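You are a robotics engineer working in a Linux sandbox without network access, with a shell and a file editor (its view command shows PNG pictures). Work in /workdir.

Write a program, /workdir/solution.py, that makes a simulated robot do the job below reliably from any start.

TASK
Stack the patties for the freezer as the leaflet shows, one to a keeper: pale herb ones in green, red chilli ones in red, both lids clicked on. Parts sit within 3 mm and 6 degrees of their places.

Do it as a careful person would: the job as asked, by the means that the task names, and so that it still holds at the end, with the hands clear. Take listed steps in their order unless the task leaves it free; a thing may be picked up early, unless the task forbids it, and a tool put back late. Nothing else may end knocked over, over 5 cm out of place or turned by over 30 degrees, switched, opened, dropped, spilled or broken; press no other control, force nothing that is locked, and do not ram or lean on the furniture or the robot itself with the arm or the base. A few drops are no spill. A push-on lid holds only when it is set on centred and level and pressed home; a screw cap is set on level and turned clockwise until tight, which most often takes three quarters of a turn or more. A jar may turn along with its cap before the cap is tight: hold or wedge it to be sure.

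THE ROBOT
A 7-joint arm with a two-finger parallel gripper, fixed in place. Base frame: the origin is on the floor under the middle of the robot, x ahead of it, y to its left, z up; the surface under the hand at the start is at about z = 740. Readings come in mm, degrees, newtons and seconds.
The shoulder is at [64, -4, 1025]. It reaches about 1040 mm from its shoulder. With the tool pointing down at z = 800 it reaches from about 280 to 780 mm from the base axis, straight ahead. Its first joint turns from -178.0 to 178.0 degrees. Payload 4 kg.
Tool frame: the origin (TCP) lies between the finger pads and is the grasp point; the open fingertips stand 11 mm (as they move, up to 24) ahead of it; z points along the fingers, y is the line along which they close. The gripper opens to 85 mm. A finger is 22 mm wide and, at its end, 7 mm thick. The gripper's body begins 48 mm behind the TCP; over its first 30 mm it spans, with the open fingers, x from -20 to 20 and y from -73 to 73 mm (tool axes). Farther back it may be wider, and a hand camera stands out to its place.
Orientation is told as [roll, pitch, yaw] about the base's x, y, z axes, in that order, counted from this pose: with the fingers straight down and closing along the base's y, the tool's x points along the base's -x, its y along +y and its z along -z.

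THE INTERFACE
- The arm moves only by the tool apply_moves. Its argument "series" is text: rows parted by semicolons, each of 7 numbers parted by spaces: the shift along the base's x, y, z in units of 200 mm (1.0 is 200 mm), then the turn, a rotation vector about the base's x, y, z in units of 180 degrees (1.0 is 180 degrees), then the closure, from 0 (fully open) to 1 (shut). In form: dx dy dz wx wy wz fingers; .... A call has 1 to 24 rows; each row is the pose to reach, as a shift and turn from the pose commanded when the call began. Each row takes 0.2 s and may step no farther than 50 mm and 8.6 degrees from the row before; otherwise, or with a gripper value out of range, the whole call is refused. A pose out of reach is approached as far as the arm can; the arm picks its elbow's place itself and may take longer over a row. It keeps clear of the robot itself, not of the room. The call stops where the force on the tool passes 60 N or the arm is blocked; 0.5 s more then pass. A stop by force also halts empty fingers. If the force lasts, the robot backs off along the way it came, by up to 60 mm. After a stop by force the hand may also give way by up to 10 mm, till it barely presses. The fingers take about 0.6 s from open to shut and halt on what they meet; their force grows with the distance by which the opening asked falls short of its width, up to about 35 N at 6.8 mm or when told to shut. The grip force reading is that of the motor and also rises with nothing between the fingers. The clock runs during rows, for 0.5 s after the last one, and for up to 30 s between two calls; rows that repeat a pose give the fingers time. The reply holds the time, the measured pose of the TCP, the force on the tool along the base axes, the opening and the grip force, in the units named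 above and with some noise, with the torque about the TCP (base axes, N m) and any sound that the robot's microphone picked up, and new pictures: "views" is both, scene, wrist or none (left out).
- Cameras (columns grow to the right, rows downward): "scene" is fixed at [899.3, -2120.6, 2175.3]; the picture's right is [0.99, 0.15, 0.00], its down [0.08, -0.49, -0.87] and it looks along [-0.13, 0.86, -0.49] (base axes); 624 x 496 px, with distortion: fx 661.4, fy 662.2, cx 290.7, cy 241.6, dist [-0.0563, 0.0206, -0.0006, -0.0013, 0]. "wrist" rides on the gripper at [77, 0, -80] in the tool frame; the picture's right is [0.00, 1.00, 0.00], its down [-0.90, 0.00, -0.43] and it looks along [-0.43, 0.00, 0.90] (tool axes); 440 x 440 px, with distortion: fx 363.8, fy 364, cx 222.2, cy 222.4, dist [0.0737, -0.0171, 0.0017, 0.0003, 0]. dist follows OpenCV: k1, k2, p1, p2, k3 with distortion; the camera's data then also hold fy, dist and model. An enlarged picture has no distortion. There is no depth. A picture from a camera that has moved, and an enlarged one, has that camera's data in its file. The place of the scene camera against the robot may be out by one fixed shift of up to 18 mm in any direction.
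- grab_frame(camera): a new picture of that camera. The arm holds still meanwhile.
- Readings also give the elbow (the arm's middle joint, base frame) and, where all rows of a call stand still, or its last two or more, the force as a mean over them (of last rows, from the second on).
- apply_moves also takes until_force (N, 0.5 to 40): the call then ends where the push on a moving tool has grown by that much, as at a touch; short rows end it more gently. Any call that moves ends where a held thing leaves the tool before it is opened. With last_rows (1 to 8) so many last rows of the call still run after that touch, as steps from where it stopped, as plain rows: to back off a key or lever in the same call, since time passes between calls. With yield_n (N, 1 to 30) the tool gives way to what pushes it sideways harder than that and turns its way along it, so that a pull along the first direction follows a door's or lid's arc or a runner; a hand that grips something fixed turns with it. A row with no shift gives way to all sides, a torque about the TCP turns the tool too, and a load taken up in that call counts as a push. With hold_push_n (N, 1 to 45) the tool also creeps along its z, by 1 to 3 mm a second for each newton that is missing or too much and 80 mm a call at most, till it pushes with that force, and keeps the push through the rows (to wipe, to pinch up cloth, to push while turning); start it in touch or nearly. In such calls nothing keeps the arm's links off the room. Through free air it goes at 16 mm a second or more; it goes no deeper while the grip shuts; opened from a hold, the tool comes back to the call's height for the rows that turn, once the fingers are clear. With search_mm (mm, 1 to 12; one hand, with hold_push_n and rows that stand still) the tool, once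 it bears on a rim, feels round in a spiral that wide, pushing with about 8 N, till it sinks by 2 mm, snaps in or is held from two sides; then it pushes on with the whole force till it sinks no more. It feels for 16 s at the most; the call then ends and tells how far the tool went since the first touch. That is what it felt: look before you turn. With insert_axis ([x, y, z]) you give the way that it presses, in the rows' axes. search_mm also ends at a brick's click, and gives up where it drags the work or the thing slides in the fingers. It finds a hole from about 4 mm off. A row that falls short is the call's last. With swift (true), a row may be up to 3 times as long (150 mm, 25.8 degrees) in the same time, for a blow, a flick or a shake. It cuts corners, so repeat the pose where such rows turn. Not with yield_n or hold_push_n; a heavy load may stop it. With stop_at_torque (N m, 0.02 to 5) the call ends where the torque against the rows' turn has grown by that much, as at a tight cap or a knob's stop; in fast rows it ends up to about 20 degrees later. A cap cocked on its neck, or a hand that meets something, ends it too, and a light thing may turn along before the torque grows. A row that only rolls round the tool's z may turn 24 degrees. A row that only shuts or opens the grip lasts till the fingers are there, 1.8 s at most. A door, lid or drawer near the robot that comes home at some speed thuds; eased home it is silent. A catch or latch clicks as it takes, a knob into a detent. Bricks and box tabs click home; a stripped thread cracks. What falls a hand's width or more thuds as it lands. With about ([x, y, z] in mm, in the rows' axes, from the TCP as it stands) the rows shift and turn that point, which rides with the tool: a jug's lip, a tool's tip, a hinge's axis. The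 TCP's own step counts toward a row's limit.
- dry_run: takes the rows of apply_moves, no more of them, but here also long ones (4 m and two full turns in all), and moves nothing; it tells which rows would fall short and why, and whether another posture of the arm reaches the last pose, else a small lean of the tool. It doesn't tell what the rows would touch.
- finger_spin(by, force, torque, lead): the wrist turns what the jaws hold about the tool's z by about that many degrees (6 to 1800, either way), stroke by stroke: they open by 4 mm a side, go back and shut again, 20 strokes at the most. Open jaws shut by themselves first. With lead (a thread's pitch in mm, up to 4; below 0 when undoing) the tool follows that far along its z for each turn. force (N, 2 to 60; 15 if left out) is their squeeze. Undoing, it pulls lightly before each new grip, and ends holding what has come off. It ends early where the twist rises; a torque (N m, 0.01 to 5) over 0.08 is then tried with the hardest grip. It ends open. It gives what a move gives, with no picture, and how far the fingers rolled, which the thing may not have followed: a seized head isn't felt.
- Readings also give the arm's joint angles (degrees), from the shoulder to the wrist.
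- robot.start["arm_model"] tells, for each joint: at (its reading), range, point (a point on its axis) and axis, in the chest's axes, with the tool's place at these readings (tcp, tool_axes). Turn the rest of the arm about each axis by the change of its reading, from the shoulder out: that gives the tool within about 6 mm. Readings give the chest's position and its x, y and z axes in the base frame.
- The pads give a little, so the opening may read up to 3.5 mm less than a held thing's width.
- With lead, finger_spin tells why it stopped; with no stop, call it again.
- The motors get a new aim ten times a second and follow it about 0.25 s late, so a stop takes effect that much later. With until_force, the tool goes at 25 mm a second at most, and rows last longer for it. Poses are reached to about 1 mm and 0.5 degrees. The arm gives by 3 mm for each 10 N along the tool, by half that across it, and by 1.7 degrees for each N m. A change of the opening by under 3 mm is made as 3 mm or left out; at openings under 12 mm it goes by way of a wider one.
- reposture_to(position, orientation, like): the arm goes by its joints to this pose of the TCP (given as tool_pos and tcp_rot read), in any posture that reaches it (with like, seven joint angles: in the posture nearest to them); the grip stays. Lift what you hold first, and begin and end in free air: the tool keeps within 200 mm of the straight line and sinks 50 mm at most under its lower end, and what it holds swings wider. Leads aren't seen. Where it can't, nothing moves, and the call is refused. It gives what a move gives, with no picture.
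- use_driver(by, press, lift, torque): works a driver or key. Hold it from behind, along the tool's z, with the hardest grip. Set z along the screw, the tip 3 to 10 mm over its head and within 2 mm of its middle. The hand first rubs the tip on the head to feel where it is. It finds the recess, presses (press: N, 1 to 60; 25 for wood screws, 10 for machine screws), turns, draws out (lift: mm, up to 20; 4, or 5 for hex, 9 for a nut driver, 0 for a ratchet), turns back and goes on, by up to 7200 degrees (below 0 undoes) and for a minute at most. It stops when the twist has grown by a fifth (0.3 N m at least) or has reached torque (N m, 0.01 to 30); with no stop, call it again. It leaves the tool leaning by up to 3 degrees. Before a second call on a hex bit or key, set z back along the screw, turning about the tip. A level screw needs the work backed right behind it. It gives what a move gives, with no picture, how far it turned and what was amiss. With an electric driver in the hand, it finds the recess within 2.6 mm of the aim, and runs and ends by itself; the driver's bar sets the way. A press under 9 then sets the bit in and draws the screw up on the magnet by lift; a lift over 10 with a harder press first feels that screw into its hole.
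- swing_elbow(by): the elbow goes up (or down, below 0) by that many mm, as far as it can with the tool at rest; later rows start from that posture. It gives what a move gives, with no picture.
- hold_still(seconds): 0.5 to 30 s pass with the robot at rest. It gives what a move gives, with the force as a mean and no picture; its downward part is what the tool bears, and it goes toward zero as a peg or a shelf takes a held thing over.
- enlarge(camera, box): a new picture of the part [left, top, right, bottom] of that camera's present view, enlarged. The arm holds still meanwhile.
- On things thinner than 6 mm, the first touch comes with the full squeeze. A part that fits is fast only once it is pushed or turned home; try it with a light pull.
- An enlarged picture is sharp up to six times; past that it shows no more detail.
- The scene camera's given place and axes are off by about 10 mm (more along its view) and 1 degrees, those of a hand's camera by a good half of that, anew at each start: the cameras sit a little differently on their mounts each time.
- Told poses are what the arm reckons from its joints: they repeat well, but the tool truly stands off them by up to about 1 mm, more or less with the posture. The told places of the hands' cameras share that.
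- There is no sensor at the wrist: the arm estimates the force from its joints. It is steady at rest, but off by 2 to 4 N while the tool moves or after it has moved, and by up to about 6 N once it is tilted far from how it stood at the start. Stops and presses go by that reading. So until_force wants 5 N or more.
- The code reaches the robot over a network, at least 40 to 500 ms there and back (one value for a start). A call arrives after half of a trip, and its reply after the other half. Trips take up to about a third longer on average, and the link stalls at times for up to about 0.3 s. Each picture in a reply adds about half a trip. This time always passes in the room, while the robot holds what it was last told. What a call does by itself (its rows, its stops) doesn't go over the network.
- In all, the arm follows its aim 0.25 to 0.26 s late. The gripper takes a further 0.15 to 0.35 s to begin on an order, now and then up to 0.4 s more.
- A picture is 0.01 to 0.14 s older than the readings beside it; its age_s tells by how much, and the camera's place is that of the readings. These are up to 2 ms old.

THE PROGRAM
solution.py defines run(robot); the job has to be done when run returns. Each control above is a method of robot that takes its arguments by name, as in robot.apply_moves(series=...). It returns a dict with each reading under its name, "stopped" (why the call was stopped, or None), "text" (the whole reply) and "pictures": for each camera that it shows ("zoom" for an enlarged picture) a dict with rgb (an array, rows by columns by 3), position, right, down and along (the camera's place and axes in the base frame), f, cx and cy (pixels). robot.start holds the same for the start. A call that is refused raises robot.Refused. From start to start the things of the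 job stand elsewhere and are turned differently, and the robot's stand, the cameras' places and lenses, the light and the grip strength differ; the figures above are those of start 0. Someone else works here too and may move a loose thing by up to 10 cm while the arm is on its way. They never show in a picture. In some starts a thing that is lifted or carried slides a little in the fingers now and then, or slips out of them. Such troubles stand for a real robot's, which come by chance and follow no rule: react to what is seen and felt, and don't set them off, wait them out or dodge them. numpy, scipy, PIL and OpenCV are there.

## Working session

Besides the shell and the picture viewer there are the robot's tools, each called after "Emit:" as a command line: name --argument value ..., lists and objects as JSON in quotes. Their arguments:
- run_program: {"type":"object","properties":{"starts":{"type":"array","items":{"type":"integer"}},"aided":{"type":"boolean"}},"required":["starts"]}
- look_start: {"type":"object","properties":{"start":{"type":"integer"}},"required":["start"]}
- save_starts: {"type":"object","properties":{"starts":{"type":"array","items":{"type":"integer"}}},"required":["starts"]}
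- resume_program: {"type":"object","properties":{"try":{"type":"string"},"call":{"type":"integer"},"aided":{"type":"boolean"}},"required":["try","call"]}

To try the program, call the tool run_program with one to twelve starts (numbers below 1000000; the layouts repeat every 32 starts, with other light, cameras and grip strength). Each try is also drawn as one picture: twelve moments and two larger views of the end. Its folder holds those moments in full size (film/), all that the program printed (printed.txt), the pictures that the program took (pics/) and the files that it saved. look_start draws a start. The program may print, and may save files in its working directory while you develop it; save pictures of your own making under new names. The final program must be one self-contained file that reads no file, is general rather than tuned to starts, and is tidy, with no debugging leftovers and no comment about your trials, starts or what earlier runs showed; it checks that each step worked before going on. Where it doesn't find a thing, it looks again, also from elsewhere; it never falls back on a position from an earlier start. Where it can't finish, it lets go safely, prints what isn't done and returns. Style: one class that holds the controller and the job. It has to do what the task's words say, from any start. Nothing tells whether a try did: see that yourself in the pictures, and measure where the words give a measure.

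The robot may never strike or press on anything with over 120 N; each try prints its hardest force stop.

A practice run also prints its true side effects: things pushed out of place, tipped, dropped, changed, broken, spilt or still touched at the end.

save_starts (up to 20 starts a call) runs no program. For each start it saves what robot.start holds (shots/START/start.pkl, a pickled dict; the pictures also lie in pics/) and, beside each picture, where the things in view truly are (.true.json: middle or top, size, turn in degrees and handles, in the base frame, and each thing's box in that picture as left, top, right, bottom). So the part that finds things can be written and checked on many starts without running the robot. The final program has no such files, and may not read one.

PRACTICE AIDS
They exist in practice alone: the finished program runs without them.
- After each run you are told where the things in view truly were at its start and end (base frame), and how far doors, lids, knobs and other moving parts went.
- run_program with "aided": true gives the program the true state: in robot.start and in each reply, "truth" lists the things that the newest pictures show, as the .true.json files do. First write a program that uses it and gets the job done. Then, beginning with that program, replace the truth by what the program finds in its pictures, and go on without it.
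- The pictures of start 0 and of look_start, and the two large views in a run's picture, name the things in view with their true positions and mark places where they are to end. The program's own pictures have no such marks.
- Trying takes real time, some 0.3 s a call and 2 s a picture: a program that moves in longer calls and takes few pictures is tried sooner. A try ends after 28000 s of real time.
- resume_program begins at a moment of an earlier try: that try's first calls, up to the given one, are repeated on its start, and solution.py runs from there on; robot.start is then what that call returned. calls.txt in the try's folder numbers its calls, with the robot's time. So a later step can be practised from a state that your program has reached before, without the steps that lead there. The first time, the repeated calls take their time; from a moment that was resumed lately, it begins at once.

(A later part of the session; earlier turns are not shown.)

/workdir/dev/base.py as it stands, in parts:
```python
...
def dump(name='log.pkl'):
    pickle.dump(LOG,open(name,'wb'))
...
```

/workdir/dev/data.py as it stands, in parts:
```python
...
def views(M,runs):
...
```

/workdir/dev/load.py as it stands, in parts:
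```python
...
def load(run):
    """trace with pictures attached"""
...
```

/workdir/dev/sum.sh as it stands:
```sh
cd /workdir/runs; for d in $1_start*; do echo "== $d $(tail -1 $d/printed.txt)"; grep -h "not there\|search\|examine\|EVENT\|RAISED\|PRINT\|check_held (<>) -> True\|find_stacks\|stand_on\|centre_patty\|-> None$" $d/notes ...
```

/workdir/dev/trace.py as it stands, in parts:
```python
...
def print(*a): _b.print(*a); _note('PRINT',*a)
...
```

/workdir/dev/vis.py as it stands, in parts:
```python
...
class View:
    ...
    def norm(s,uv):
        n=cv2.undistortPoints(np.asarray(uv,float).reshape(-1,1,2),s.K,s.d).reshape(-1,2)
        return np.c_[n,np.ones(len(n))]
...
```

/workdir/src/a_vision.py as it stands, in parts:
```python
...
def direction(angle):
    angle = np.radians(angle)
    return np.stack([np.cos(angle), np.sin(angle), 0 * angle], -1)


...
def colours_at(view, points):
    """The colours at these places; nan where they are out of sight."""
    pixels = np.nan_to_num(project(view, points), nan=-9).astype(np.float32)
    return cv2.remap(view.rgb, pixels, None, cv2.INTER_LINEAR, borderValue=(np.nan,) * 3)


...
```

Emit:
run_program --starts '[30,245,249,269,224,220,248,270]' --aided true

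```text
start 30: the program ran to its end; ended at 550 s after 268 calls; force stops 0; side effects: none; picture: runs/044_start30/film.png
truly, at the start (base frame, mm): keeper holder middle [455.0, 338.0, 749.0], turned -29.0 degrees; green keeper middle [251.0, 363.0, 758.0], turned 133.0 degrees; herb patty middle [408.0, 664.0, 749.0], turned 46.0 degrees; green keeper middle [191.0, 422.0, 758.0], turned 130.0 degrees; herb patty middle [342.0, 515.0, 754.0], turned -134.0 degrees; green keeper middle [151.0, 523.0, 758.0], turned -19.0 degrees; herb patty middle [228.0, 661.0, 749.0], turned -117.0 degrees; chilli patty middle [620.0, 424.0, 749.0], turned 111.0 degrees; red keeper middle [794.0, 56.0, 758.0], turned -107.0 degrees; chilli patty middle [562.0, 29.0, 749.0], turned -79.0 degrees; chilli patty middle [479.0, 74.0, 749.0], turned 127.0 degrees; green lid middle [562.0, 486.0, 752.0], turned -45.0 degrees; red lid middle [406.0, 179.0, 752.0], turned -45.0 degrees; patty plate middle [332.0, 559.0, 747.0], turned 135.0 degrees
truly, at the end (base frame, mm): keeper holder middle [455.0, 338.0, 749.0], turned -29.0 degrees; green keeper middle [411.0, 372.0, 770.0], turned 101.0 degrees; green keeper middle [412.0, 372.0, 800.0], turned 105.0 degrees; green keeper middle [413.0, 372.0, 830.0], turned -53.0 degrees; red keeper middle [507.0, 318.0, 770.0], turned 164.0 degrees; red keeper middle [508.0, 319.0, 800.0], turned -76.0 degrees; red keeper middle [508.0, 319.0, 830.0], turned -74.0 degrees; green lid middle [413.0, 372.0, 854.0], turned -76.0 degrees; red lid middle [508.0, 319.0, 854.0], turned -37.0 degrees
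Both stacks are filled and closed.

start 245: the program ran to its end; ended at 530 s after 270 calls; force stops 0; side effects: none; picture: runs/044_start245/film.png
truly, at the start (base frame, mm): keeper holder middle [494.0, 42.0, 749.0], turned -91.0 degrees; green keeper middle [346.0, 197.0, 758.0], turned -83.0 degrees; herb patty middle [619.0, 88.0, 749.0], turned -144.0 degrees; green keeper middle [327.0, 316.0, 758.0], turned 95.0 degrees; herb patty middle [438.0, 477.0, 749.0], turned 90.0 degrees; green keeper middle [334.0, 516.0, 758.0], turned -39.0 degrees; herb patty middle [603.0, 263.0, 755.0], turned -53.0 degrees; red keeper middle [374.0, -103.0, 758.0], turned 69.0 degrees; chilli patty middle [499.0, -194.0, 754.0], turned 91.0 degrees; red keeper middle [394.0, -217.0, 758.0], turned -162.0 degrees; chilli patty middle [464.0, -324.0, 749.0], turned 90.0 degrees; red keeper middle [338.0, -359.0, 758.0], turned 118.0 degrees; chilli patty middle [673.0, -355.0, 749.0], turned 101.0 degrees; green lid middle [337.0, 109.0, 752.0], turned -103.0 degrees; red lid middle [339.0, -2.0, 752.0], turned -34.0 degrees; patty plate middle [546.0, -181.0, 747.0], turned 91.0 degrees
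truly, at the end (base frame, mm): keeper holder middle [494.0, 42.0, 749.0], turned -91.0 degrees; green keeper middle [503.0, 98.0, 770.0], turned -105.0 degrees; green keeper middle [503.0, 98.0, 800.0], turned 58.0 degrees; green keeper middle [503.0, 99.0, 830.0], turned -88.0 degrees; red keeper middle [501.0, -13.0, 770.0], turned 87.0 degrees; red keeper middle [501.0, -13.0, 800.0], turned -130.0 degrees; red keeper middle [501.0, -14.0, 830.0], turned 168.0 degrees; green lid middle [503.0, 99.0, 854.0], turned -112.0 degrees; red lid middle [501.0, -14.0, 854.0], turned -35.0 degrees; patty plate middle [546.0, -181.0, 747.0], turned 91.0 degrees; leaflet middle [795.0, -28.0, 873.0], turned -88.0 degrees
Both stacks are filled and closed.

start 249: the program ran to its end; ended at 594 s after 288 calls; force stops 0; side effects: none; picture: runs/044_start249/film.png
truly, at the start (base frame, mm): keeper holder middle [498.0, -71.0, 749.0], turned -85.0 degrees; green keeper middle [336.0, 134.0, 758.0], turned 100.0 degrees; herb patty middle [382.0, 7.0, 749.0], turned 13.0 degrees; green keeper middle [366.0, 379.0, 758.0], turned 151.0 degrees; herb patty middle [641.0, 158.0, 749.0], turned 92.0 degrees; green keeper middle [381.0, 252.0, 758.0], turned 86.0 degrees; herb patty middle [650.0, 303.0, 749.0], turned -13.0 degrees; red keeper middle [318.0, -166.0, 758.0], turned -81.0 degrees; chilli patty middle [446.0, -447.0, 749.0], turned 64.0 degrees; red keeper middle [320.0, -285.0, 758.0], turned -42.0 degrees; chilli patty middle [619.0, -124.0, 749.0], turned -179.0 degrees; red keeper middle [354.0, -424.0, 758.0], turned -84.0 degrees; chilli patty middle [614.0, -456.0, 749.0], turned 4.0 degrees; green lid middle [314.0,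 -75.0, 752.0], turned 104.0 degrees; red lid middle [618.0, 58.0, 752.0], turned 106.0 degrees; patty plate middle [530.0, 210.0, 747.0], turned 90.0 degrees
truly, at the end (base frame, mm): keeper holder middle [498.0, -71.0, 749.0], turned -85.0 degrees; green keeper middle [501.0, -16.0, 770.0], turned 73.0 degrees; green keeper middle [501.0, -16.0, 830.0], turned 98.0 degrees; green keeper middle [501.0, -16.0, 800.0], turned 60.0 degrees; red keeper middle [511.0, -125.0, 770.0], turned -65.0 degrees; red keeper middle [512.0, -126.0, 800.0], turned -9.0 degrees; red keeper middle [511.0, -126.0, 830.0], turned -47.0 degrees; green lid middle [501.0, -16.0, 854.0], turned 119.0 degrees; red lid middle [511.0, -126.0, 854.0], turned 84.0 degrees; patty plate middle [530.0, -310.0, 747.0], turned 90.0 degrees
green keeper: it slipped out of the fingers
Both stacks are filled and closed.

start 269: the program ran to its end; ended at 669 s after 308 calls; force stops 0; side effects: none; picture: runs/044_start269/film.png
truly, at the start (base frame, mm): keeper holder middle [461.0, 60.0, 749.0], turned -94.0 degrees; green keeper middle [573.0, 102.0, 758.0], turned 79.0 degrees; herb patty middle [608.0, 467.0, 749.0], turned -165.0 degrees; green keeper middle [371.0, 322.0, 758.0], turned -59.0 degrees; herb patty middle [531.0, 292.0, 754.0], turned 39.0 degrees; green keeper middle [407.0, 472.0, 758.0], turned -81.0 degrees; herb patty middle [487.0, 504.0, 749.0], turned -77.0 degrees; red keeper middle [325.0, -106.0, 758.0], turned 69.0 degrees; chilli patty middle [292.0, -315.0, 749.0], turned 23.0 degrees; red keeper middle [621.0, 2.0, 758.0], turned 20.0 degrees; chilli patty middle [490.0, -227.0, 754.0], turned -132.0 degrees; red keeper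 middle [363.0, -225.0, 758.0], turned -163.0 degrees; chilli patty middle [687.0, -292.0, 749.0], turned -147.0 degrees; green lid middle [382.0, 230.0, 752.0], turned 169.0 degrees; red lid middle [337.0, 42.0, 752.0], turned -129.0 degrees; leaflet middle [807.0, 115.0, 873.0], turned -85.0 degrees
truly, at the end (base frame, mm): keeper holder middle [461.0, 60.0, 749.0], turned -94.0 degrees; green keeper middle [473.0, 115.0, 770.0], turned 83.0 degrees; green keeper middle [474.0, 115.0, 800.0], turned -89.0 degrees; green keeper middle [474.0, 116.0, 830.0], turned -118.0 degrees; red keeper middle [466.0, 5.0, 800.0], turned 91.0 degrees; red keeper middle [465.0, 5.0, 770.0], turned 20.0 degrees; red keeper middle [467.0, 5.0, 830.0], turned -123.0 degrees; green lid middle [474.0, 116.0, 854.0], turned 149.0 degrees; red lid middle [467.0, 5.0, 854.0], turned -154.0 degrees; patty plate middle [518.0, -205.0, 747.0], turned 90.0 degrees
Both stacks are filled and closed.

start 224: the program ran to its end; ended at 536 s after 273 calls; force stops 0; side effects: none; picture: runs/044_start224/film.png
truly, at the start (base frame, mm): keeper holder middle [601.0, 324.0, 749.0], turned -133.0 degrees; green keeper middle [338.0, 328.0, 758.0], turned 135.0 degrees; herb patty middle [473.0, 662.0, 749.0], turned 123.0 degrees; green keeper middle [348.0, 218.0, 758.0], turned 43.0 degrees; herb patty middle [264.0, 604.0, 749.0], turned -171.0 degrees; green keeper middle [197.0, 451.0, 758.0], turned -16.0 degrees; herb patty middle [428.0, 351.0, 749.0], turned 115.0 degrees; red keeper middle [553.0, 59.0, 758.0], turned 141.0 degrees; chilli patty middle [902.0, 182.0, 749.0], turned 114.0 degrees; red keeper middle [621.0, -38.0, 758.0], turned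 14.0 degrees; chilli patty middle [814.0, -72.0, 749.0], turned -174.0 degrees; red keeper middle [708.0, -108.0, 758.0], turned -156.0 degrees; chilli patty middle [618.0, 180.0, 749.0], turned 158.0 degrees; green lid middle [518.0, 160.0, 752.0], turned 45.0 degrees; red lid middle [448.0, 118.0, 752.0], turned 139.0 degrees; patty plate middle [412.0, 471.0, 747.0], turned 138.0 degrees
truly, at the end (base frame, mm): keeper holder middle [601.0, 324.0, 749.0], turned -133.0 degrees; green keeper middle [644.0, 359.0, 770.0], turned 74.0 degrees; green keeper middle [644.0, 360.0, 800.0], turned 2.0 degrees; green keeper middle [644.0, 359.0, 830.0], turned -92.0 degrees; red keeper middle [570.0, 279.0, 770.0], turned 163.0 degrees; red keeper middle [570.0, 279.0, 800.0], turned 47.0 degrees; red keeper middle [571.0, 279.0, 830.0], turned -117.0 degrees; green lid middle [644.0, 359.0, 854.0], turned 24.0 degrees; red lid middle [571.0, 279.0, 854.0], turned 150.0 degrees
Both stacks are filled and closed.

start 220: the program ran to its end; ended at 538 s after 267 calls; force stops 0; side effects: none; picture: runs/044_start220/film.png
truly, at the start (base frame, mm): keeper holder middle [607.0, -124.0, 749.0], turned 86.0 degrees; green keeper middle [526.0, 308.0, 758.0], turned -7.0 degrees; herb patty middle [344.0, 50.0, 749.0], turned 121.0 degrees; green keeper middle [340.0, 188.0, 758.0], turned 30.0 degrees; herb patty middle [665.0, 197.0, 749.0], turned 21.0 degrees; green keeper middle [373.0, 285.0, 758.0], turned -4.0 degrees; herb patty middle [565.0, 145.0, 754.0], turned -130.0 degrees; red keeper middle [491.0, -248.0, 758.0], turned 83.0 degrees; chilli patty middle [408.0, -575.0, 749.0], turned -56.0 degrees; red keeper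 middle [319.0, -382.0, 758.0], turned 110.0 degrees; chilli patty middle [573.0, -549.0, 749.0], turned 92.0 degrees; red keeper middle [352.0, -483.0, 758.0], turned 16.0 degrees; chilli patty middle [450.0, -139.0, 749.0], turned 23.0 degrees; green lid middle [359.0, -142.0, 752.0], turned 117.0 degrees; red lid middle [387.0, -250.0, 752.0], turned -124.0 degrees; patty plate middle [530.0, 110.0, 747.0], turned 90.0 degrees
truly, at the end (base frame, mm): keeper holder middle [607.0, -124.0, 749.0], turned 86.0 degrees; green keeper middle [597.0, -180.0, 800.0], turned -59.0 degrees; green keeper middle [596.0, -179.0, 770.0], turned -22.0 degrees; green keeper middle [596.0, -180.0, 830.0], turned -66.0 degrees; red keeper middle [603.0, -70.0, 770.0], turned 106.0 degrees; red keeper middle [603.0, -70.0, 800.0], turned 158.0 degrees; red keeper middle [604.0, -70.0, 830.0], turned 68.0 degrees; green lid middle [596.0, -180.0, 854.0], turned 123.0 degrees; red lid middle [604.0, -70.0, 854.0], turned -94.0 degrees; patty plate middle [530.0, 110.0, 747.0], turned 90.0 degrees
Both stacks are filled and closed.

start 248: the program ran to its end; ended at 600 s after 272 calls; force stops 0; side effects: none; picture: runs/044_start248/film.png
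truly, at the start (base frame, mm): keeper holder middle [491.0, 312.0, 749.0], turned 37.0 degrees; green keeper middle [299.0, 305.0, 758.0], turned 136.0 degrees; herb patty middle [225.0, 416.0, 749.0], turned -43.0 degrees; green keeper middle [199.0, 323.0, 758.0], turned -143.0 degrees; herb patty middle [458.0, 495.0, 749.0], turned 106.0 degrees; green keeper middle [99.0, 545.0, 758.0], turned -132.0 degrees; herb patty middle [520.0, 571.0, 749.0], turned 140.0 degrees; red keeper middle [568.0, -81.0, 758.0], turned -49.0 degrees; chilli patty middle [493.0, 94.0, 749.0], turned 129.0 degrees; red keeper middle [564.0, 35.0, 758.0], turned 127.0 degrees; chilli patty middle [739.0, 89.0, 754.0], turned 139.0 degrees; red keeper middle [729.0, -155.0, 758.0], turned -150.0 degrees; chilli patty middle [625.0, 251.0, 749.0], turned 131.0 degrees; green lid middle [352.0, 211.0, 752.0], turned 31.0 degrees; red lid middle [536.0, 174.0, 752.0], turned 151.0 degrees; patty plate middle [711.0, 113.0, 747.0], turned 142.0 degrees
truly, at the end (base frame, mm): keeper holder middle [491.0, 312.0, 749.0], turned 37.0 degrees; green keeper middle [443.0, 285.0, 770.0], turned 121.0 degrees; green keeper middle [444.0, 285.0, 800.0], turned 178.0 degrees; green keeper middle [444.0, 286.0, 830.0], turned 179.0 degrees; red keeper middle [532.0, 352.0, 800.0], turned -53.0 degrees; red keeper middle [531.0, 352.0, 770.0], turned 109.0 degrees; red keeper middle [533.0, 353.0, 830.0], turned -152.0 degrees; green lid middle [444.0, 286.0, 854.0], turned 66.0 degrees; red lid middle [533.0, 353.0, 854.0], turned 117.0 degrees
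Both stacks are filled and closed.

start 270: the program ran to its end; ended at 568 s after 268 calls; force stops 0; side effects: none; picture: runs/044_start270/film.png
truly, at the start (base frame, mm): keeper holder middle [551.0, 237.0, 749.0], turned -45.0 degrees; green keeper middle [334.0, 196.0, 758.0], turned -60.0 degrees; herb patty middle [416.0, 356.0, 755.0], turned -168.0 degrees; green keeper middle [288.0, 288.0, 758.0], turned -113.0 degrees; herb patty middle [591.0, 362.0, 749.0], turned -142.0 degrees; green keeper middle [168.0, 458.0, 758.0], turned 112.0 degrees; herb patty middle [367.0, 570.0, 749.0], turned 116.0 degrees; red keeper middle [703.0, 242.0, 758.0], turned -71.0 degrees; chilli patty middle [888.0, 190.0, 749.0], turned -110.0 degrees; red keeper middle [638.0, -85.0, 758.0], turned -56.0 degrees; chilli patty middle [682.0, -164.0, 749.0], turned -164.0 degrees; red keeper middle [824.0, -130.0, 758.0], turned -51.0 degrees; chilli patty middle [777.0, 76.0, 754.0], turned 108.0 degrees; green lid middle [458.0, 149.0, 752.0], turned -166.0 degrees; red lid middle [535.0, 76.0, 752.0], turned 19.0 degrees; patty plate middle [413.0, 413.0, 747.0], turned 134.0 degrees
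truly, at the end (base frame, mm): keeper holder middle [551.0, 237.0, 749.0], turned -45.0 degrees; green keeper middle [518.0, 282.0, 770.0], turned -63.0 degrees; green keeper middle [518.0, 282.0, 800.0], turned -135.0 degrees; green keeper middle [517.0, 282.0, 830.0], turned 65.0 degrees; red keeper middle [595.0, 204.0, 770.0], turned -54.0 degrees; red keeper middle [596.0, 205.0, 800.0], turned -27.0 degrees; red keeper middle [596.0, 204.0, 830.0], turned -20.0 degrees; green lid middle [517.0, 282.0, 854.0], turned -155.0 degrees; red lid middle [596.0, 204.0, 854.0], turned 30.0 degrees
Both stacks are filled and closed.
```

```bash
cd /workdir; sh dev/sum.sh 044 220 25
```

```text
== 044_start220 Both stacks are filled and closed.
== 044_start224 Both stacks are filled and closed.
  17 t   75 search ('keeper', 'green') calls 1 <green keeper [197.2, 451.3, 776.0] tilt0 m0.93 s1.00> <green keeper [262.0, 357.1, 776.0] tilt0 m0.88 s1.00> <green keeper [349.2, 218.7, 776.0] tilt0 m0.77 s1.00>
== 044_start245 Both stacks are filled and closed.
== 044_start248 Both stacks are filled and closed.
  84 t  215 search ('keeper', 'green') calls 1 <green keeper [98.9, 543.8, 776.0] tilt0 m0.94 s1.00> <green keeper [166.4, 388.5, 776.0] tilt0 m0.90 s1.00>
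== 044_start249 Both stacks are filled and closed.
  86 t  201 not there <green keeper [379.9, 251.5, 776.0] tilt0 m1.00 s1.00>
  87 t  204 search ('keeper', 'green') calls 1 <green keeper [364.8, 379.6, 776.0] tilt0 m0.94 s1.00> <green keeper [340.2, 312.3, 776.0] tilt0 m0.82 s1.00>
  95 t  220 EVENT stopped in row 3: the held thing left the tool; the commanded pose is now the measured one [] [340.9, 312.2, 800.3] [-0.5, 0.2, -3.9]
  95 t  220 pick RAISED RuntimeError('it slipped out of the fingers')
  95 t  220 PRINT green keeper: it slipped out of the fingers
 102 t  241 search ('keeper', 'green') calls 1 <green keeper [331.9, 307.0, 776.0] tilt0 m1.00 s1.00> <green keeper [364.9, 379.4, 776.0] tilt0 m0.95 s1.00>
== 044_start269 Both stacks are filled and closed.
  14 t   54 not there <green patty [608.0, 467.3, 759.0] tilt0 m1.00 s1.00>
 119 t  269 examine ([296.3, 275.3, 755.0],patty,green) 
 123 t  284 examine ([308.3, 131.3, 755.0],patty,green) 
 127 t  299 examine ([532.3, 287.3, 755.0],patty,green) <green patty [530.0, 290.6, 763.0] tilt7 m1.00 s1.00>err [0.1, -1.0, -0.5] tilt 7/0
 127 t  299 search ('patty', 'green') calls 13 <green patty [530.0, 290.6, 763.0] tilt7 m1.00 s1.00>
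 129 t  306 not there <green patty [530.0, 290.5, 763.0] tilt7 m1.00 s1.00>
 134 t  325 examine ([530.0, 290.6, 763.0],patty,green) <green patty [554.5, 270.4, 763.1] tilt3 m1.00 s1.00>err [0.1, -1.4, -0.4] tilt 3/0
 138 t  342 examine ([423.1, 288.3, 755.0],patty,green) 
 142 t  358 examine ([451.1, 208.3, 755.0],patty,green) 
 146 t  374 examine ([471.1, 404.3, 755.0],patty,green) <green patty [487.3, 505.3, 758.8] tilt6 m1.00 s1.00>err [-0.1, 0.5, 0.3] tilt 6/0
 146 t  374 search ('patty', 'green') calls 17 <green patty [487.3, 505.3, 758.8] tilt6 m1.00 s1.00> <green patty [554.5, 270.4, 763.1] tilt3 m1.00 s1.00>
== 044_start270 Both stacks are filled and closed.
 231 t  504 check_held (<>) -> True w21.2 f39.3 err [1.0, -0.2, 1.0] tilt 0/0
== 044_start30 Both stacks are filled and closed.
```

```bash
cd /workdir/dev; OMP_NUM_THREADS=1 python3 verify.py 044; cat verify.py
```

```text
044_start30 14
044_start220 14
044_start224 14
044_start245 14
044_start248 14
044_start249 14
044_start269 14
044_start270 14
"""one row per run: the picture taken after each release over a stack"""
import sys,glob,json,cv2,numpy as np
rows=[]
for d in sorted(glob.glob('/workdir/runs/%s_start*'%sys.argv[1]),key=lambda d:int(d.split('start')[1])):
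    F=sorted(glob.glob(d+'/pics/*_wrist.json'),key=lambda f:int(f.split('/')[-1].split('_')[0])); J=[json.load(open(f)) for f in F]
    ims=[]
    for a,b,f in zip(J,J[1:],F[1:]):
        s=np.subtract(b['position'],a['position'])
        if np.hypot(*s[:2])<5 and 52<s[2]<72 and np.dot(a['along'],b['along'])>0.999:
            im=cv2.imread(f[:-4]+'png')[170:390,112:332]; ims.append(cv2.resize(np.clip(im*1.35,0,255).astype(np.uint8),(104,104),interpolation=cv2.INTER_AREA))
    print(d[14:],len(ims))
    ims=(ims+[np.zeros((104,104,3),np.uint8)]*16)[:16]; row=np.hstack(ims); cv2.putText(row,d.split('start')[1],(2,14),0,0.5,(0,255,255),1); rows.append(row)
cv2.imwrite('/tmp/s.png',np.vstack(rows))
```

View /tmp/s.png

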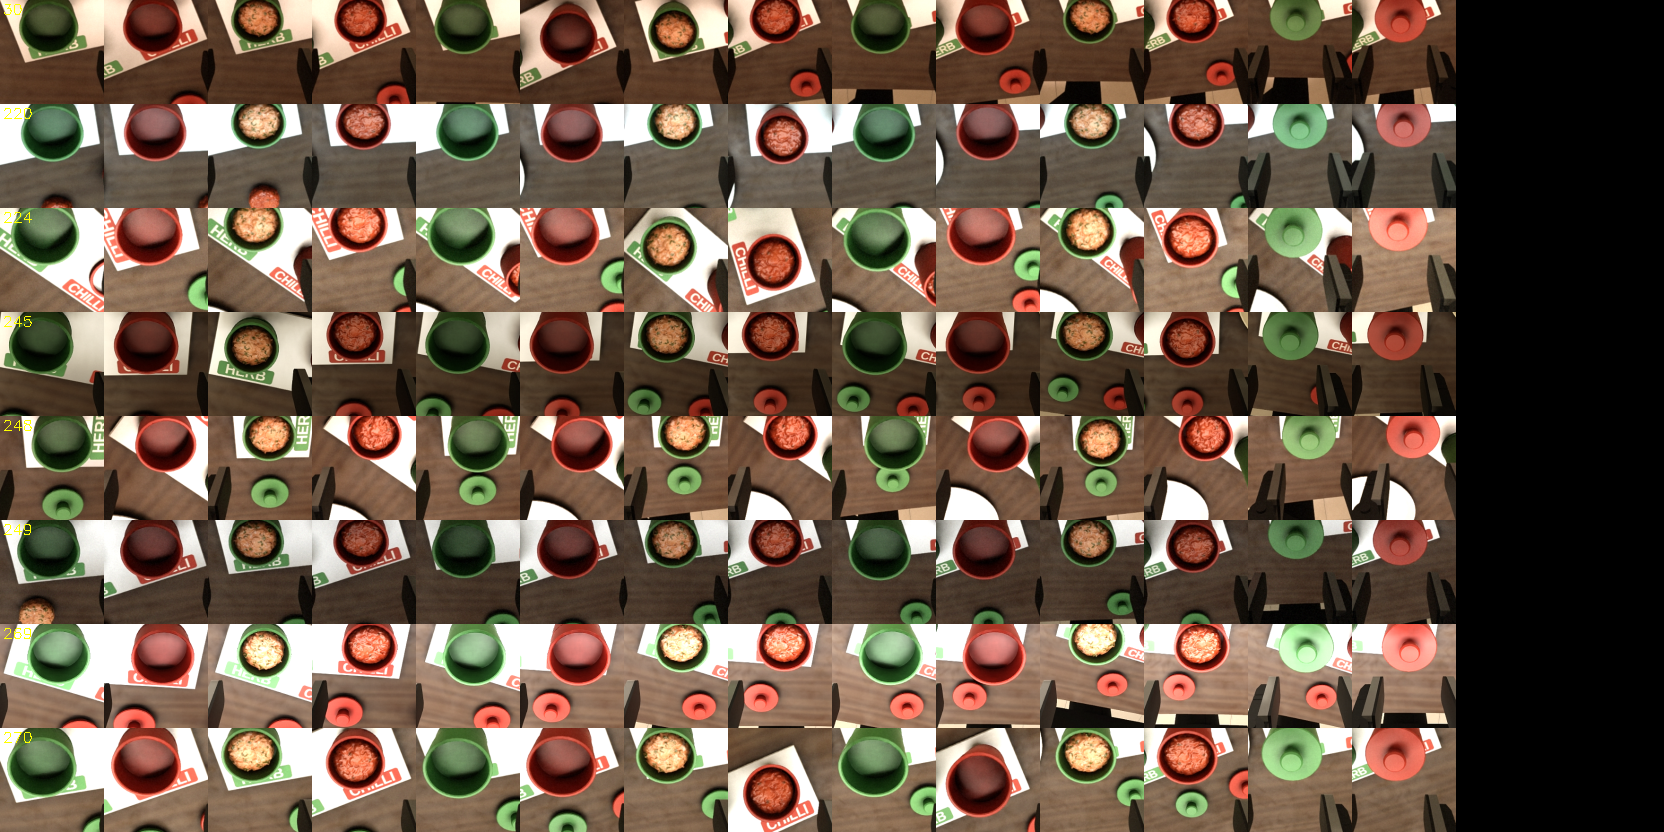

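```bash
cd /workdir; ls runs/044_start269/pics | head -80 | tr '\n' ' '; sed -n 1,30p runs/044_start269/notes.txt | cut -c1-260
```

```text
000_scene.json 000_scene.png 000_wrist.json 000_wrist.png 005_wrist.json 005_wrist.png 006_wrist.json 006_wrist.png 008_wrist.json 008_wrist.png 009_wrist.json 009_wrist.png 011_wrist.json 011_wrist.png 012_wrist.json 012_wrist.png 014_wrist.json 014_wrist.png 015_wrist.json 015_wrist.png 017_wrist.json 017_wrist.png 018_wrist.json 018_wrist.png 020_wrist.json 020_wrist.png 021_wrist.json 021_wrist.png 023_wrist.json 023_wrist.png 024_wrist.json 024_wrist.png 029_wrist.json 029_wrist.png 030_wrist.json 030_wrist.png 032_wrist.json 032_wrist.png 033_wrist.json 033_wrist.png 038_wrist.json 038_wrist.png 041_wrist.json 041_wrist.png 042_wrist.json 042_wrist.png 044_wrist.json 044_wrist.png 045_wrist.json 045_wrist.png 050_wrist.json 050_wrist.png 051_wrist.json 051_wrist.png 053_wrist.json 053_wrist.png 054_wrist.json 054_wrist.png 059_wrist.json 059_wrist.png 062_wrist.json 062_wrist.png 064_wrist.json 064_wrist.png 066_wrist.json 066_wrist.png 067_wrist.json 067_wrist.png 073_wrist.json 073_wrist.png 074_wrist.json 074_wrist.png 077_wrist.json 077_wrist.png 078_wrist.json 078_wrist.png 083_wrist.json 083_wrist.png 085_wrist.json 085_wrist.png    2 t   10 UNWIND [537.3, 78.6, 1120.2] [-18, 33, -56, 61, 27, 98, 151] [-2, 12, -2, 80, 0, 88, 0] [145.0, -8.2, 1437.1]
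  14 t   54 calibrate ([463.0, 53.6, 758.0],((<>,<green ring [467.2, 109.1, 749.3] tilt0 m1.00 s1.00>),(<>,<red ring [459.0, -1.3, 751.9] tilt0 m1.00 s1.00>),(<>,<green ring [467.2, 112.7, 764.0] tilt0 m0.92 s1.00>),(<>,<red ring [458.4, 3.2, 759.4] tilt0 m0.9
  14 t   54 not there <green patty [608.0, 467.3, 759.0] tilt0 m1.00 s1.00>
  14 t   54 survey () -> None <None plate [519.0, -205.5, 753.0] tilt0 m1.00 s0.94> <None plate [550.1, 300.4, 753.0] tilt0 m1.00 s1.00> <red keeper [620.4, 1.9, 776.0] tilt0 m0.97 s1.00> <green keeper [371.1, 321.4, 776.0] tilt0 m0.99 s1.00> <green keeper [57
  15 t   68 plan_grasp (<green keeper [572.7, 101.5, 776.0] tilt0 m1.00 s1.00>) -> (0,0) 
  19 t   76 approach <green keeper [572.8, 101.4, 776.0] tilt0 m1.00 s1.00> err [-0.2, -0.6, -0.0] tilt 0/0
  22 t   80 check_held (<>) -> False w60.0 f16.5 err [-0.2, -0.3, 0.4] tilt 0/0
  22 t   80 pick (keeper,green) -> True 
  22 t   80 plan_delivery ([472.9, 113.8, 758.0]) -> (0,0) 
  23 t   83 check_held (<>) -> False w60.0 f16.4 err [0.0, 0.0, 0.0] tilt 0/1
  23 t   83 sight_rim (<>,green,50) -> 0.07 
  24 t   85 check_held (<>) -> False w60.0 f16.8 err [-0.2, -0.0, -0.2] tilt 0/0
  28 t   92 check_held (<>) -> False w60.0 f16.3 err [0.3, -0.2, 0.5] tilt 0/1
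  28 t   92 seat () -> None depth -5.5
  30 t   95 in_place (<>,keeper,green) -> True 
  30 t   95 add (keeper,green) -> None elbow [254.9, 82.1, 1388.9] joints [24, 30, 12, 107, -8, 44, 8]
  31 t   98 plan_grasp (<red keeper [620.7, 1.9, 776.0] tilt0 m1.00 s1.00>) -> (0,0) 
  35 t  106 approach <red keeper [621.0, 1.7, 776.0] tilt0 m1.00 s1.00> err [-0.0, -0.3, -0.0] tilt 0/0
  38 t  111 check_held (<>) -> False w60.0 f16.5 err [0.2, -0.6, -0.2] tilt 0/0
  38 t  111 pick (keeper,red) -> True 
  38 t  111 plan_delivery ([464.3, 4.2, 758.0]) -> (0,0) 
  39 t  114 check_held (<>) -> False w60.0 f16.2 err [0.3, -0.8, 0.4] tilt 0/1
  39 t  114 sight_rim (<>,red,50) -> 0.23 
  40 t  116 check_held (<>) -> False w60.0 f16.7 err [-0.7, -0.6, 0.0] tilt 0/0
  44 t  123 check_held (<>) -> False w60.0 f17.0 err [-0.4, -1.0, -0.1] tilt 0/0
  44 t  123 seat () -> None depth -6.1
  46 t  125 in_place (<>,keeper,red) -> True 
  46 t  125 add (keeper,red) -> None elbow [256.0, 40.1, 1395.0] joints [13, 28, 17, 111, -12, 42, 11]
  48 t  131 plan_grasp (<green patty [608.4, 467.1, 759.0] tilt0 m1.00 s1.00>) -> (0,6) 
  52 t  138 approach <green patty [608.5, 466.9, 759.0] tilt0 m1.00 s1.00> err [0.5, -0.1, 0.5] tilt 0/0
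```

```bash
cd /workdir/dev; cat t31.py | head -40; python3 - <<'E'
import cv2,numpy as np
ims=[cv2.imread('/workdir/runs/044_start269/pics/%03d_wrist.png'%i) for i in (5,6,8,9,11,12,14,15)]
cv2.imwrite('/tmp/s.png',np.vstack([np.hstack(ims[:4]),np.hstack(ims[4:])]))
E
```

```text
from data import *
import warnings,json; warnings.simplefilter('ignore')
M=module(); globals().update({k:v for k,v in M.__dict__.items() if not k.startswith('__')})
def raw(f,g=np.ones(3)):
    p=json.load(open(f[:-3]+'json')); p['rgb']=cv2.imread(f)[...,::-1].copy(); return make_view(p,np.zeros(6),g,[])
if __name__=='__main__':
  for n in ('008','012'):
    v=raw('/workdir/runs/038_start30/pics/%s_wrist.png'%n)
    for c in COLOURS:
        for place in candidates(v,'ring',c,RING_TOP,np.array([455.,338,0]),90)[:2]:
            r=fit([v],'ring',c,place,freedom=(8,8,10,0,0,0))
            col=lambda rad:np.nanmedian(colours_at(v,r.top+np.multiply.outer(rad,direction(np.arange(0,360,15)))).reshape(-1,3),0)
            print(n,c,r.top.round(),'match %.2f'%r.match,convincing(r),'tint %.2f inside %.2f'%(tint_share(v,'ring',c,r.top),tint_share(v,'keeper',c,r.top)),col([28.9]).round(),col([6,12,18]).round())
  G=[]
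  for d in sorted(glob.glob('/workdir/runs/03[3678]_start*')):
    F=sorted(glob.glob(d+'/pics/*_wrist.png'))
    V=[raw(f) for f in (F[5:8] if 'start30' not in d else F[5:8])]
    G.append(white_balance(V)); print(d[14:],G[-1].round(2),np.log(G[-1]/G[-1][1])[[0,2]].round(2))
```

View /tmp/s.png

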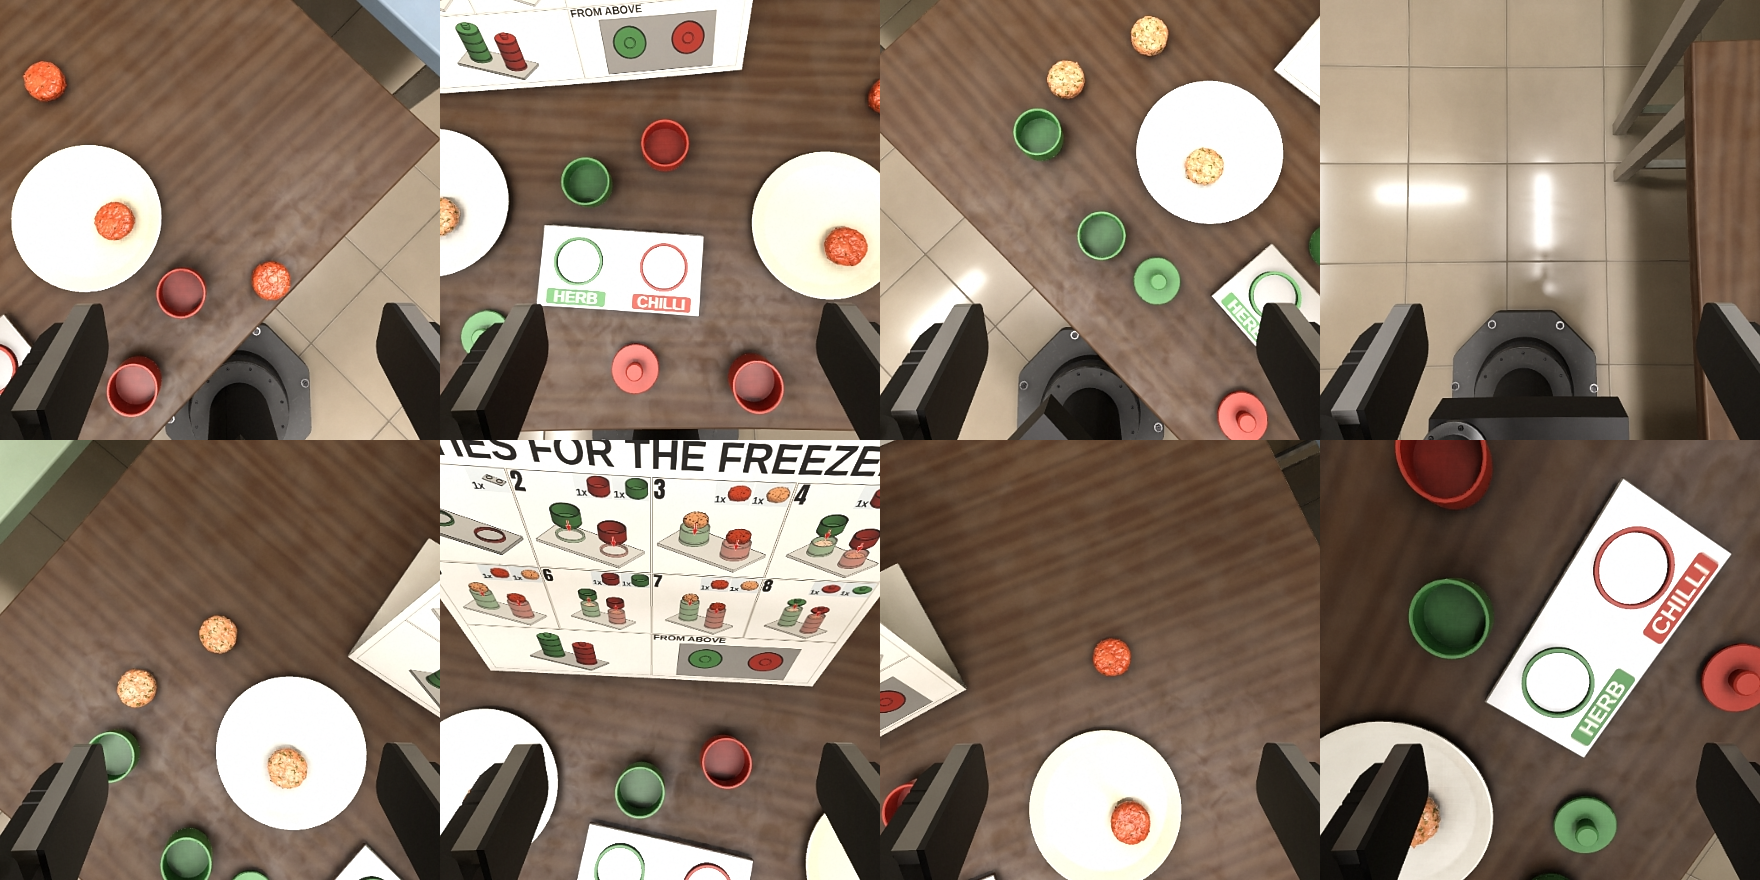

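```bash
cd /workdir/dev; cat data.py | head -60; cat trace.py | head -95; ls ../runs/044_start269 ../runs/044_start269/pics | head -14
```

```text
"""all calibrated views of the 025 runs, with truth"""
import sys; sys.path.insert(0,'/workdir/dev')
from load import *
import re
def views(M,runs):
    for run in runs:
        log=load(run); h=next(r['held'] for _,_,r in log if 'held' in r)
        notes={}
        for l in open('/workdir/runs/%s/notes.txt'%run): notes.setdefault(int(l.split()[0]),[]).append(l[12:].strip())
        for i,(k,kw,r) in enumerate(log):
            if 'wrist' in (r.get('pictures') or {}) and i>0:
                def mk(r=r,h=h):
                    P=np.array(r['tool_pos']); A=M.Rotation.from_euler('xyz',r['tcp_rot'],degrees=True)*M.DOWNWARD
                    v=M.make_view(pic(r),h['mount'],h['gains'],[P+A.apply(f) for f in M.finger_points(r['grip_width'],1)]); v.P=P; v.A=A; return v
                yield run,i,r,notes.get(i,[]),mk
RUNS=['025_start%d'%s for s in (1,2,6,7,8,9,10,11)]
def module(files=('src/a_vision.py','src/b_robot.py')):
    import types; M=types.ModuleType('M'); exec(''.join(open('/workdir/'+f).read() for f in files),M.__dict__); return M
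def view_at(M,run,i):
    for _,j,r,notes,mk in views(M,[run]):
        if j==i: return mk(),r
def draw(M,v,things,name='/tmp/s.png',k=2):
    im=cv2.resize(v.raw[...,::-1].copy(),None,fx=k,fy=k,interpolation=cv2.INTER_CUBIC)
    for t in things:
        p,_=M.contour(t.kind,t.top,t.axis,v.origin)
        for q in M.project(v,p):
            if np.isfinite(q[0]): cv2.circle(im,(int((q[0]+.5)*k),int((q[1]+.5)*k)),1,(0,255,255),-1)
    if name: cv2.imwrite(name,im)
    return im


# ---- development recorder
import pickle, time as _time
_real_run = run
def _slim(r):
    r=dict(r)
    if r.get('pictures'): r['pictures']={c:{k:v for k,v in p.items() if k!='rgb'} for c,p in r['pictures'].items()}
    return r
class _Rec:
    def __init__(s, robot):
        s.r=robot; s.start=robot.start; s.Refused=robot.Refused; s.log=[('start',{},_slim(robot.start))]; s.notes=[]
    def __getattr__(s, k):
        def f(**kw):
            r=getattr(s.r,k)(**kw); s.log.append((k,kw,_slim(r)))
            if k=='reposture_to': _note('UNWIND',s.log[-2][2]['tool_pos'],[round(j) for j in s.log[-2][2]['joint angles']],[round(j) for j in r['joint angles']],r['elbow'])
            if r.get('stopped') and 'until_force' not in kw or 'heard' in r.get('text',''): _note('EVENT',r.get('stopped'),[l for l in r['text'].split('\n') if 'heard' in l],r['tool_pos'],r['contact_force'])
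            return r
        return f
_REC=None
def _note(*a):
    _REC.notes.append('%4d t%5.0f '%(len(_REC.log)-1,_REC.log[-1][2].get('time',0))+' '.join(str(x) for x in a))
def _fmt(x):
    if isinstance(x,np.ndarray): return str(np.round(x,1).tolist())
    if isinstance(x,float): return '%.2f'%x
    if isinstance(x,Record):
        if hasattr(x,'kind'): return '<%s %s %s tilt%.0f%s>'%(x.colour,x.kind,_fmt(x.top),slant(x.axis),' m%.2f s%.2f'%(x.match,x.seen) if hasattr(x,'match') else '')
        return '<>'
    if isinstance(x,(tuple,list)): return '('+','.join(_fmt(y) for y in x)+')'
    return str(x)
def _wrap(n,extra=None):
    g=getattr(PattyStacker,n,None)
    if g is None: return
    def f(self,*a,**k):
        try: r=g(self,*a,**k)
        except Exception as e: _note(n,'RAISED',repr(e)[:150]); raise
        _note(n,_fmt(a),'->',_fmt(r),extra(self) if extra else ''); return r
    setattr(PattyStacker,n,f)
def _truth(self):
    h=self.held; t=[t for t in self.reply.get('truth') or [] if t['name']==name(h.kind,h.colour)]
    if not t: return ''
    c=self.position+self.axes.apply(h.top-h.axis*SHAPES[h.kind].height/2); t=min(t,key=lambda t:np.linalg.norm(c-t['centre']))
    return 'err '+_fmt(c-t['centre'])+' tilt %.0f/%d'%(slant(self.axes.apply(h.axis)),t['tilt'])
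for _n in ('plan_grasp','plan_delivery','sight_rim','in_place','click','find_stacks','stand_on_table','clear_hand','centre_patty','arrived','pick'): _wrap(_n)
def _near(self,t):
    T=[x for x in self.reply.get('truth') or [] if x['name']==name(t.kind,t.colour)]
    if not T: return ''
    x=min(T,key=lambda x:np.linalg.norm(middle(t)-x['centre'])); return 'err %s tilt %.0f/%s'%(_fmt(middle(t)-x['centre']),slant(t.axis),x.get('tilt'))
_ap=PattyStacker.approach
def _ap2(self,*a):
    t=_ap(self,*a); _note('approach',_fmt(t),_near(self,t)); return t
PattyStacker.approach=_ap2
_st=PattyStacker.still_there
def _st2(self,v,t):
    r=_st(self,v,t)
    if not r: _note('not there',_fmt(t))
    return r
PattyStacker.still_there=_st2
_se=PattyStacker.search
def _se2(self,*a):
    n=len(_REC.log); _se(self,*a)
    if len(_REC.log)>n: _note('search',a,'calls',len(_REC.log)-n,' '.join(_fmt(t) for t in self.loose(*a)))
PattyStacker.search=_se2
_ex=PattyStacker.examine
def _ex2(self,*a):
    o=list(self.things); _ex(self,*a); _note('examine',_fmt(a),' '.join(_fmt(t)+_near(self,t) for t in self.things if not any(t is x for x in o)))
PattyStacker.examine=_ex2
import builtins as _b
def print(*a): _b.print(*a); _note('PRINT',*a)
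_wrap('check_held',lambda s:'w%.1f f%.1f '%(s.reply['grip_width'],s.reply['finger_force'])+_truth(s))
_wrap('seat',lambda s:'depth %.1f'%(s.underside()[2]-s.stacks[s.held.colour][2]))
_wrap('grip_softly',lambda s:'asked %.2f f%.1f'%(s.opening,s.reply['finger_force']))
_wrap('calibrate',lambda s:_fmt(s.mount)+_fmt(list(s.stacks.values())))
_wrap('survey',lambda s:' '.join(_fmt(t) for t in s.plates+s.things)+' leaflet %s %.0f'%(_fmt(s.leaflet.foot),s.leaflet.facing)+_fmt(s.gains))
_wrap('add',lambda s:'elbow %s joints %s'%(s.reply['elbow'],[round(j) for j in s.reply['joint angles']]))
_ch=PattyStacker.check_held
def _ch2(self,*a,**k):
    h=self.held; _REC.log[-1][2]['held']=dict(kind=h.kind,colour=h.colour,top=h.top.copy(),axis=h.axis.copy(),mount=self.mount,gains=self.gains,stacks=dict(self.stacks))
    return _ch(self,*a,**k)
PattyStacker.check_held=_ch2
def run(robot):
    global _REC
    _REC=_Rec(robot)
    try: _real_run(_REC)
    finally:
        open('notes.txt','w').write('\n'.join(_REC.notes)+'\n')
        pickle.dump(_REC.log,open('trace.pkl','wb'))
../runs/044_start269:
calls.txt
film
film.png
notes.txt
pics
printed.txt
solution.py
trace.pkl

../runs/044_start269/pics:
000_scene.json
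000_scene.png
000_wrist.json
```

```bash
cd /workdir/dev; cat > t35.py <<'E'
"""colours of patties and of things that are no patties, under the extreme lights"""
from t31 import *
runs=[d.split('/')[-1] for d in sorted(glob.glob('/workdir/runs/044_start*'))+sorted(glob.glob('/workdir/runs/036_start*'))[:6]]
out=[]
for run,i,r,notes,mk in views(M,runs):
    if i>140: continue
    v=mk()
    for t in r.get('truth') or []:
        if t['name'] not in('herb patty','chilli patty','patty plate','red lid','red keeper','keeper holder'): continue
        c=np.array(t['centre'],float)
        if c[2]>760: continue
        rad=[60,70,80] if 'plate' in t['name'] else [6,12,18]
        col=colours_at(v,c+np.multiply.outer(rad,direction(np.arange(0,360,15)))).reshape(-1,3)
        col=col[np.isfinite(col[:,0])]
        if len(col)>60 and np.linalg.norm(c-r['tool_pos'])>40: out.append((run,i,t['name'],col))
pickle.dump(out,open('/tmp/t35.pkl','wb'))
E
OMP_NUM_THREADS=1 python3 t35.py; cat > t36.py <<'E'
import pickle,numpy as np
D=pickle.load(open('/tmp/t35.pkl','rb'))
def old(c):
    r,g,b=np.log(c.T+6); meaty=g-b>0.27*(r-g)+0.04
    return meaty&(r>4.85)&(abs(r-g-0.36)<0.17)
def new(c):
    r,g,b=np.log(c.T+6); meaty=g-b>0.27*(r-g)+0.04
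    return meaty&(r>4.85)&(r-g<0.53)&(r-g>0.02)&((r-g>0.19)|(r-b>0.3))
for run in sorted({d[0] for d in D}):
    s=run[4:].ljust(9)
    for n in('herb patty','chilli patty','patty plate','keeper holder','red lid'):
        X=[d[3] for d in D if d[0]==run and d[2]==n]
        if not X: continue
        f=(lambda a:np.percentile(a,10)) if n=='herb patty' else (lambda a:np.percentile(a,95))
        s+=' | %s %.2f %.2f'%(n[:6],f([old(c).mean() for c in X]),f([new(c).mean() for c in X]))
        if n in('herb patty','patty plate'):
            L=np.log(np.concatenate(X)+6); s+=' rg%.2f gb%.2f'%(np.median(L[:,0]-L[:,1]),np.median(L[:,1]-L[:,2]))
    print(s)
E
python3 t36.py
```

```text
start101  | herb p 0.94 0.97 rg0.33 gb0.39 | chilli 0.16 0.16 | patty  0.00 0.00 rg-0.00 gb0.08 | keeper 0.00 0.00 | red li 0.00 0.00
start104  | herb p 0.94 0.97 rg0.31 gb0.35 | chilli 0.29 0.29 | patty  0.00 0.00 rg0.04 gb0.09 | keeper 0.00 0.00 | red li 0.00 0.00
start106  | herb p 0.98 1.00 rg0.34 gb0.35 | chilli 0.03 0.03 | patty  0.11 0.11 rg0.01 gb0.04 | keeper 0.00 0.00 | red li 0.00 0.00
start109  | herb p 0.82 0.99 rg0.30 gb0.34 | chilli 0.32 0.32 | patty  0.01 0.07 rg-0.03 gb0.04 | keeper 0.00 0.00 | red li 0.13 0.14
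start75   | herb p 0.98 0.98 rg0.35 gb0.38 | chilli 0.03 0.03 | patty  0.00 0.00 rg0.03 gb0.09 | keeper 0.00 0.00 | red li 0.00 0.00
start76   | herb p 0.97 1.00 rg0.31 gb0.33 | chilli 0.05 0.05 | patty  0.10 0.10 rg0.03 gb0.06 | keeper 0.00 0.00 | red li 0.00 0.00
start220  | herb p 0.92 0.95 rg0.35 gb0.37 | chilli 0.36 0.36 | patty  0.08 0.08 rg0.06 gb0.09 | keeper 0.00 0.00 | red li 0.00 0.00
start224  | herb p 0.93 0.94 rg0.32 gb0.35 | chilli 0.14 0.14 | patty  0.00 0.00 rg0.05 gb0.06 | keeper 0.00 0.00 | red li 0.00 0.00
start245  | herb p 0.96 0.99 rg0.32 gb0.30 | chilli 0.01 0.01 | patty  0.11 0.11 rg-0.03 gb-0.00 | keeper 0.00 0.00 | red li 0.00 0.00
start248  | herb p 0.94 0.96 rg0.33 gb0.36 | chilli 0.09 0.09 | patty  0.01 0.01 rg-0.00 gb0.04 | keeper 0.00 0.00 | red li 0.00 0.00
start249  | herb p 0.79 0.81 rg0.32 gb0.37 | chilli 0.09 0.09 | patty  0.00 0.00 rg-0.03 gb0.03 | keeper 0.00 0.00 | red li 0.00 0.00
start269  | herb p 0.23 0.95 rg0.23 gb0.37 | chilli 0.59 0.61 | patty  0.02 0.23 rg0.03 gb0.05 | keeper 0.02 0.02 | red li 0.01 0.01
start270  | herb p 0.96 0.98 rg0.34 gb0.37 | chilli 0.13 0.13 | patty  0.11 0.16 rg0.06 gb0.11 | keeper 0.00 0.00 | red li 0.00 0.00
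start30   | herb p 0.93 1.00 rg0.29 gb0.33 | chilli 0.16 0.16 | patty  0.06 0.06 rg-0.07 gb-0.02 | keeper 0.00 0.00 | red li 0.00 0.00
```

```bash
cd /workdir/dev; cat > t37.py <<'E'
import pickle,numpy as np
D=pickle.load(open('/tmp/t35.pkl','rb'))
for run in sorted({d[0] for d in D}):
    s=run[4:].ljust(9)
    for n in('herb patty','chilli patty','red lid','red keeper'):
        X=[d[3] for d in D if d[0]==run and d[2]==n]
        if not X: continue
        H=np.array([np.percentile((c[:,1]-c[:,2])/np.maximum(c[:,0]-c[:,2],5),[25,50,75]) for c in X])
        s+=' | %s %.2f..%.2f (q %.2f..%.2f)'%(n[:6],*np.percentile(H[:,1],[5,95]),np.percentile(H[:,0],5),np.percentile(H[:,2],95))
    print(s)
E
python3 t37.py
```

```text
start101  | herb p 0.43..0.47 (q 0.41..0.49) | chilli 0.23..0.25 (q 0.22..0.26) | red li 0.11..0.12 (q 0.10..0.12) | red ke 0.10..0.13 (q 0.09..0.14)
start104  | herb p 0.40..0.47 (q 0.39..0.50) | chilli 0.22..0.25 (q 0.22..0.27) | red li 0.11..0.12 (q 0.10..0.12) | red ke 0.10..0.13 (q 0.10..0.13)
start106  | herb p 0.40..0.43 (q 0.38..0.46) | chilli 0.22..0.25 (q 0.21..0.26) | red li 0.06..0.10 (q 0.04..0.11) | red ke 0.09..0.10 (q 0.07..0.12)
start109  | herb p 0.41..0.49 (q 0.39..0.54) | chilli 0.23..0.26 (q 0.22..0.27) | red li 0.11..3.03 (q 0.09..3.48) | red ke 0.11..0.12 (q 0.10..0.12)
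start75   | herb p 0.41..0.45 (q 0.39..0.47) | chilli 0.22..0.24 (q 0.21..0.25) | red li 0.09..0.12 (q 0.07..0.13) | red ke 0.10..0.13 (q 0.09..0.14)
start76   | herb p 0.41..0.45 (q 0.39..0.47) | chilli 0.22..0.25 (q 0.21..0.26) | red li 0.07..0.11 (q 0.04..0.12) | red ke 0.10..0.12 (q 0.09..0.13)
start220  | herb p 0.40..0.43 (q 0.39..0.46) | chilli 0.22..1.28 (q 0.21..1.50) | red li 0.11..0.11 (q 0.07..0.12) | red ke 0.10..0.12 (q 0.09..0.13)
start224  | herb p 0.40..0.45 (q 0.38..0.48) | chilli 0.23..0.26 (q 0.22..0.27) | red li 0.11..0.12 (q 0.10..0.13) | red ke 0.11..0.13 (q 0.10..0.14)
start245  | herb p 0.38..0.42 (q 0.36..0.45) | chilli 0.20..0.24 (q 0.19..0.25) | red li 0.03..0.14 (q 0.01..0.15) | red ke -0.04..0.05 (q -0.06..0.07)
start248  | herb p 0.40..0.45 (q 0.39..0.48) | chilli 0.23..0.25 (q 0.21..0.26) | red li 0.10..0.11 (q 0.09..0.11) | red ke 0.08..0.10 (q 0.08..0.11)
start249  | herb p 0.41..1.90 (q 0.39..2.86) | chilli 0.22..0.24 (q 0.21..0.25) | red li 0.08..0.10 (q 0.07..0.11) | red ke 0.05..0.06 (q 0.02..0.09)
start269  | herb p 0.41..0.72 (q 0.40..0.78) | chilli 0.22..0.29 (q 0.22..0.32) | red li 0.11..3.25 (q 0.08..3.56) | red ke 0.09..0.14 (q 0.09..0.14)
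start270  | herb p 0.40..0.46 (q 0.38..0.49) | chilli 0.23..0.25 (q 0.22..0.26) | red li 0.11..0.11 (q 0.10..0.12) | red ke 0.10..0.12 (q 0.09..0.13)
start30   | herb p 0.43..0.47 (q 0.41..0.50) | chilli 0.22..0.25 (q 0.19..0.26) | red li 0.05..0.10 (q 0.04..0.11) | red ke 0.02..0.09 (q -0.01..0.11)
```

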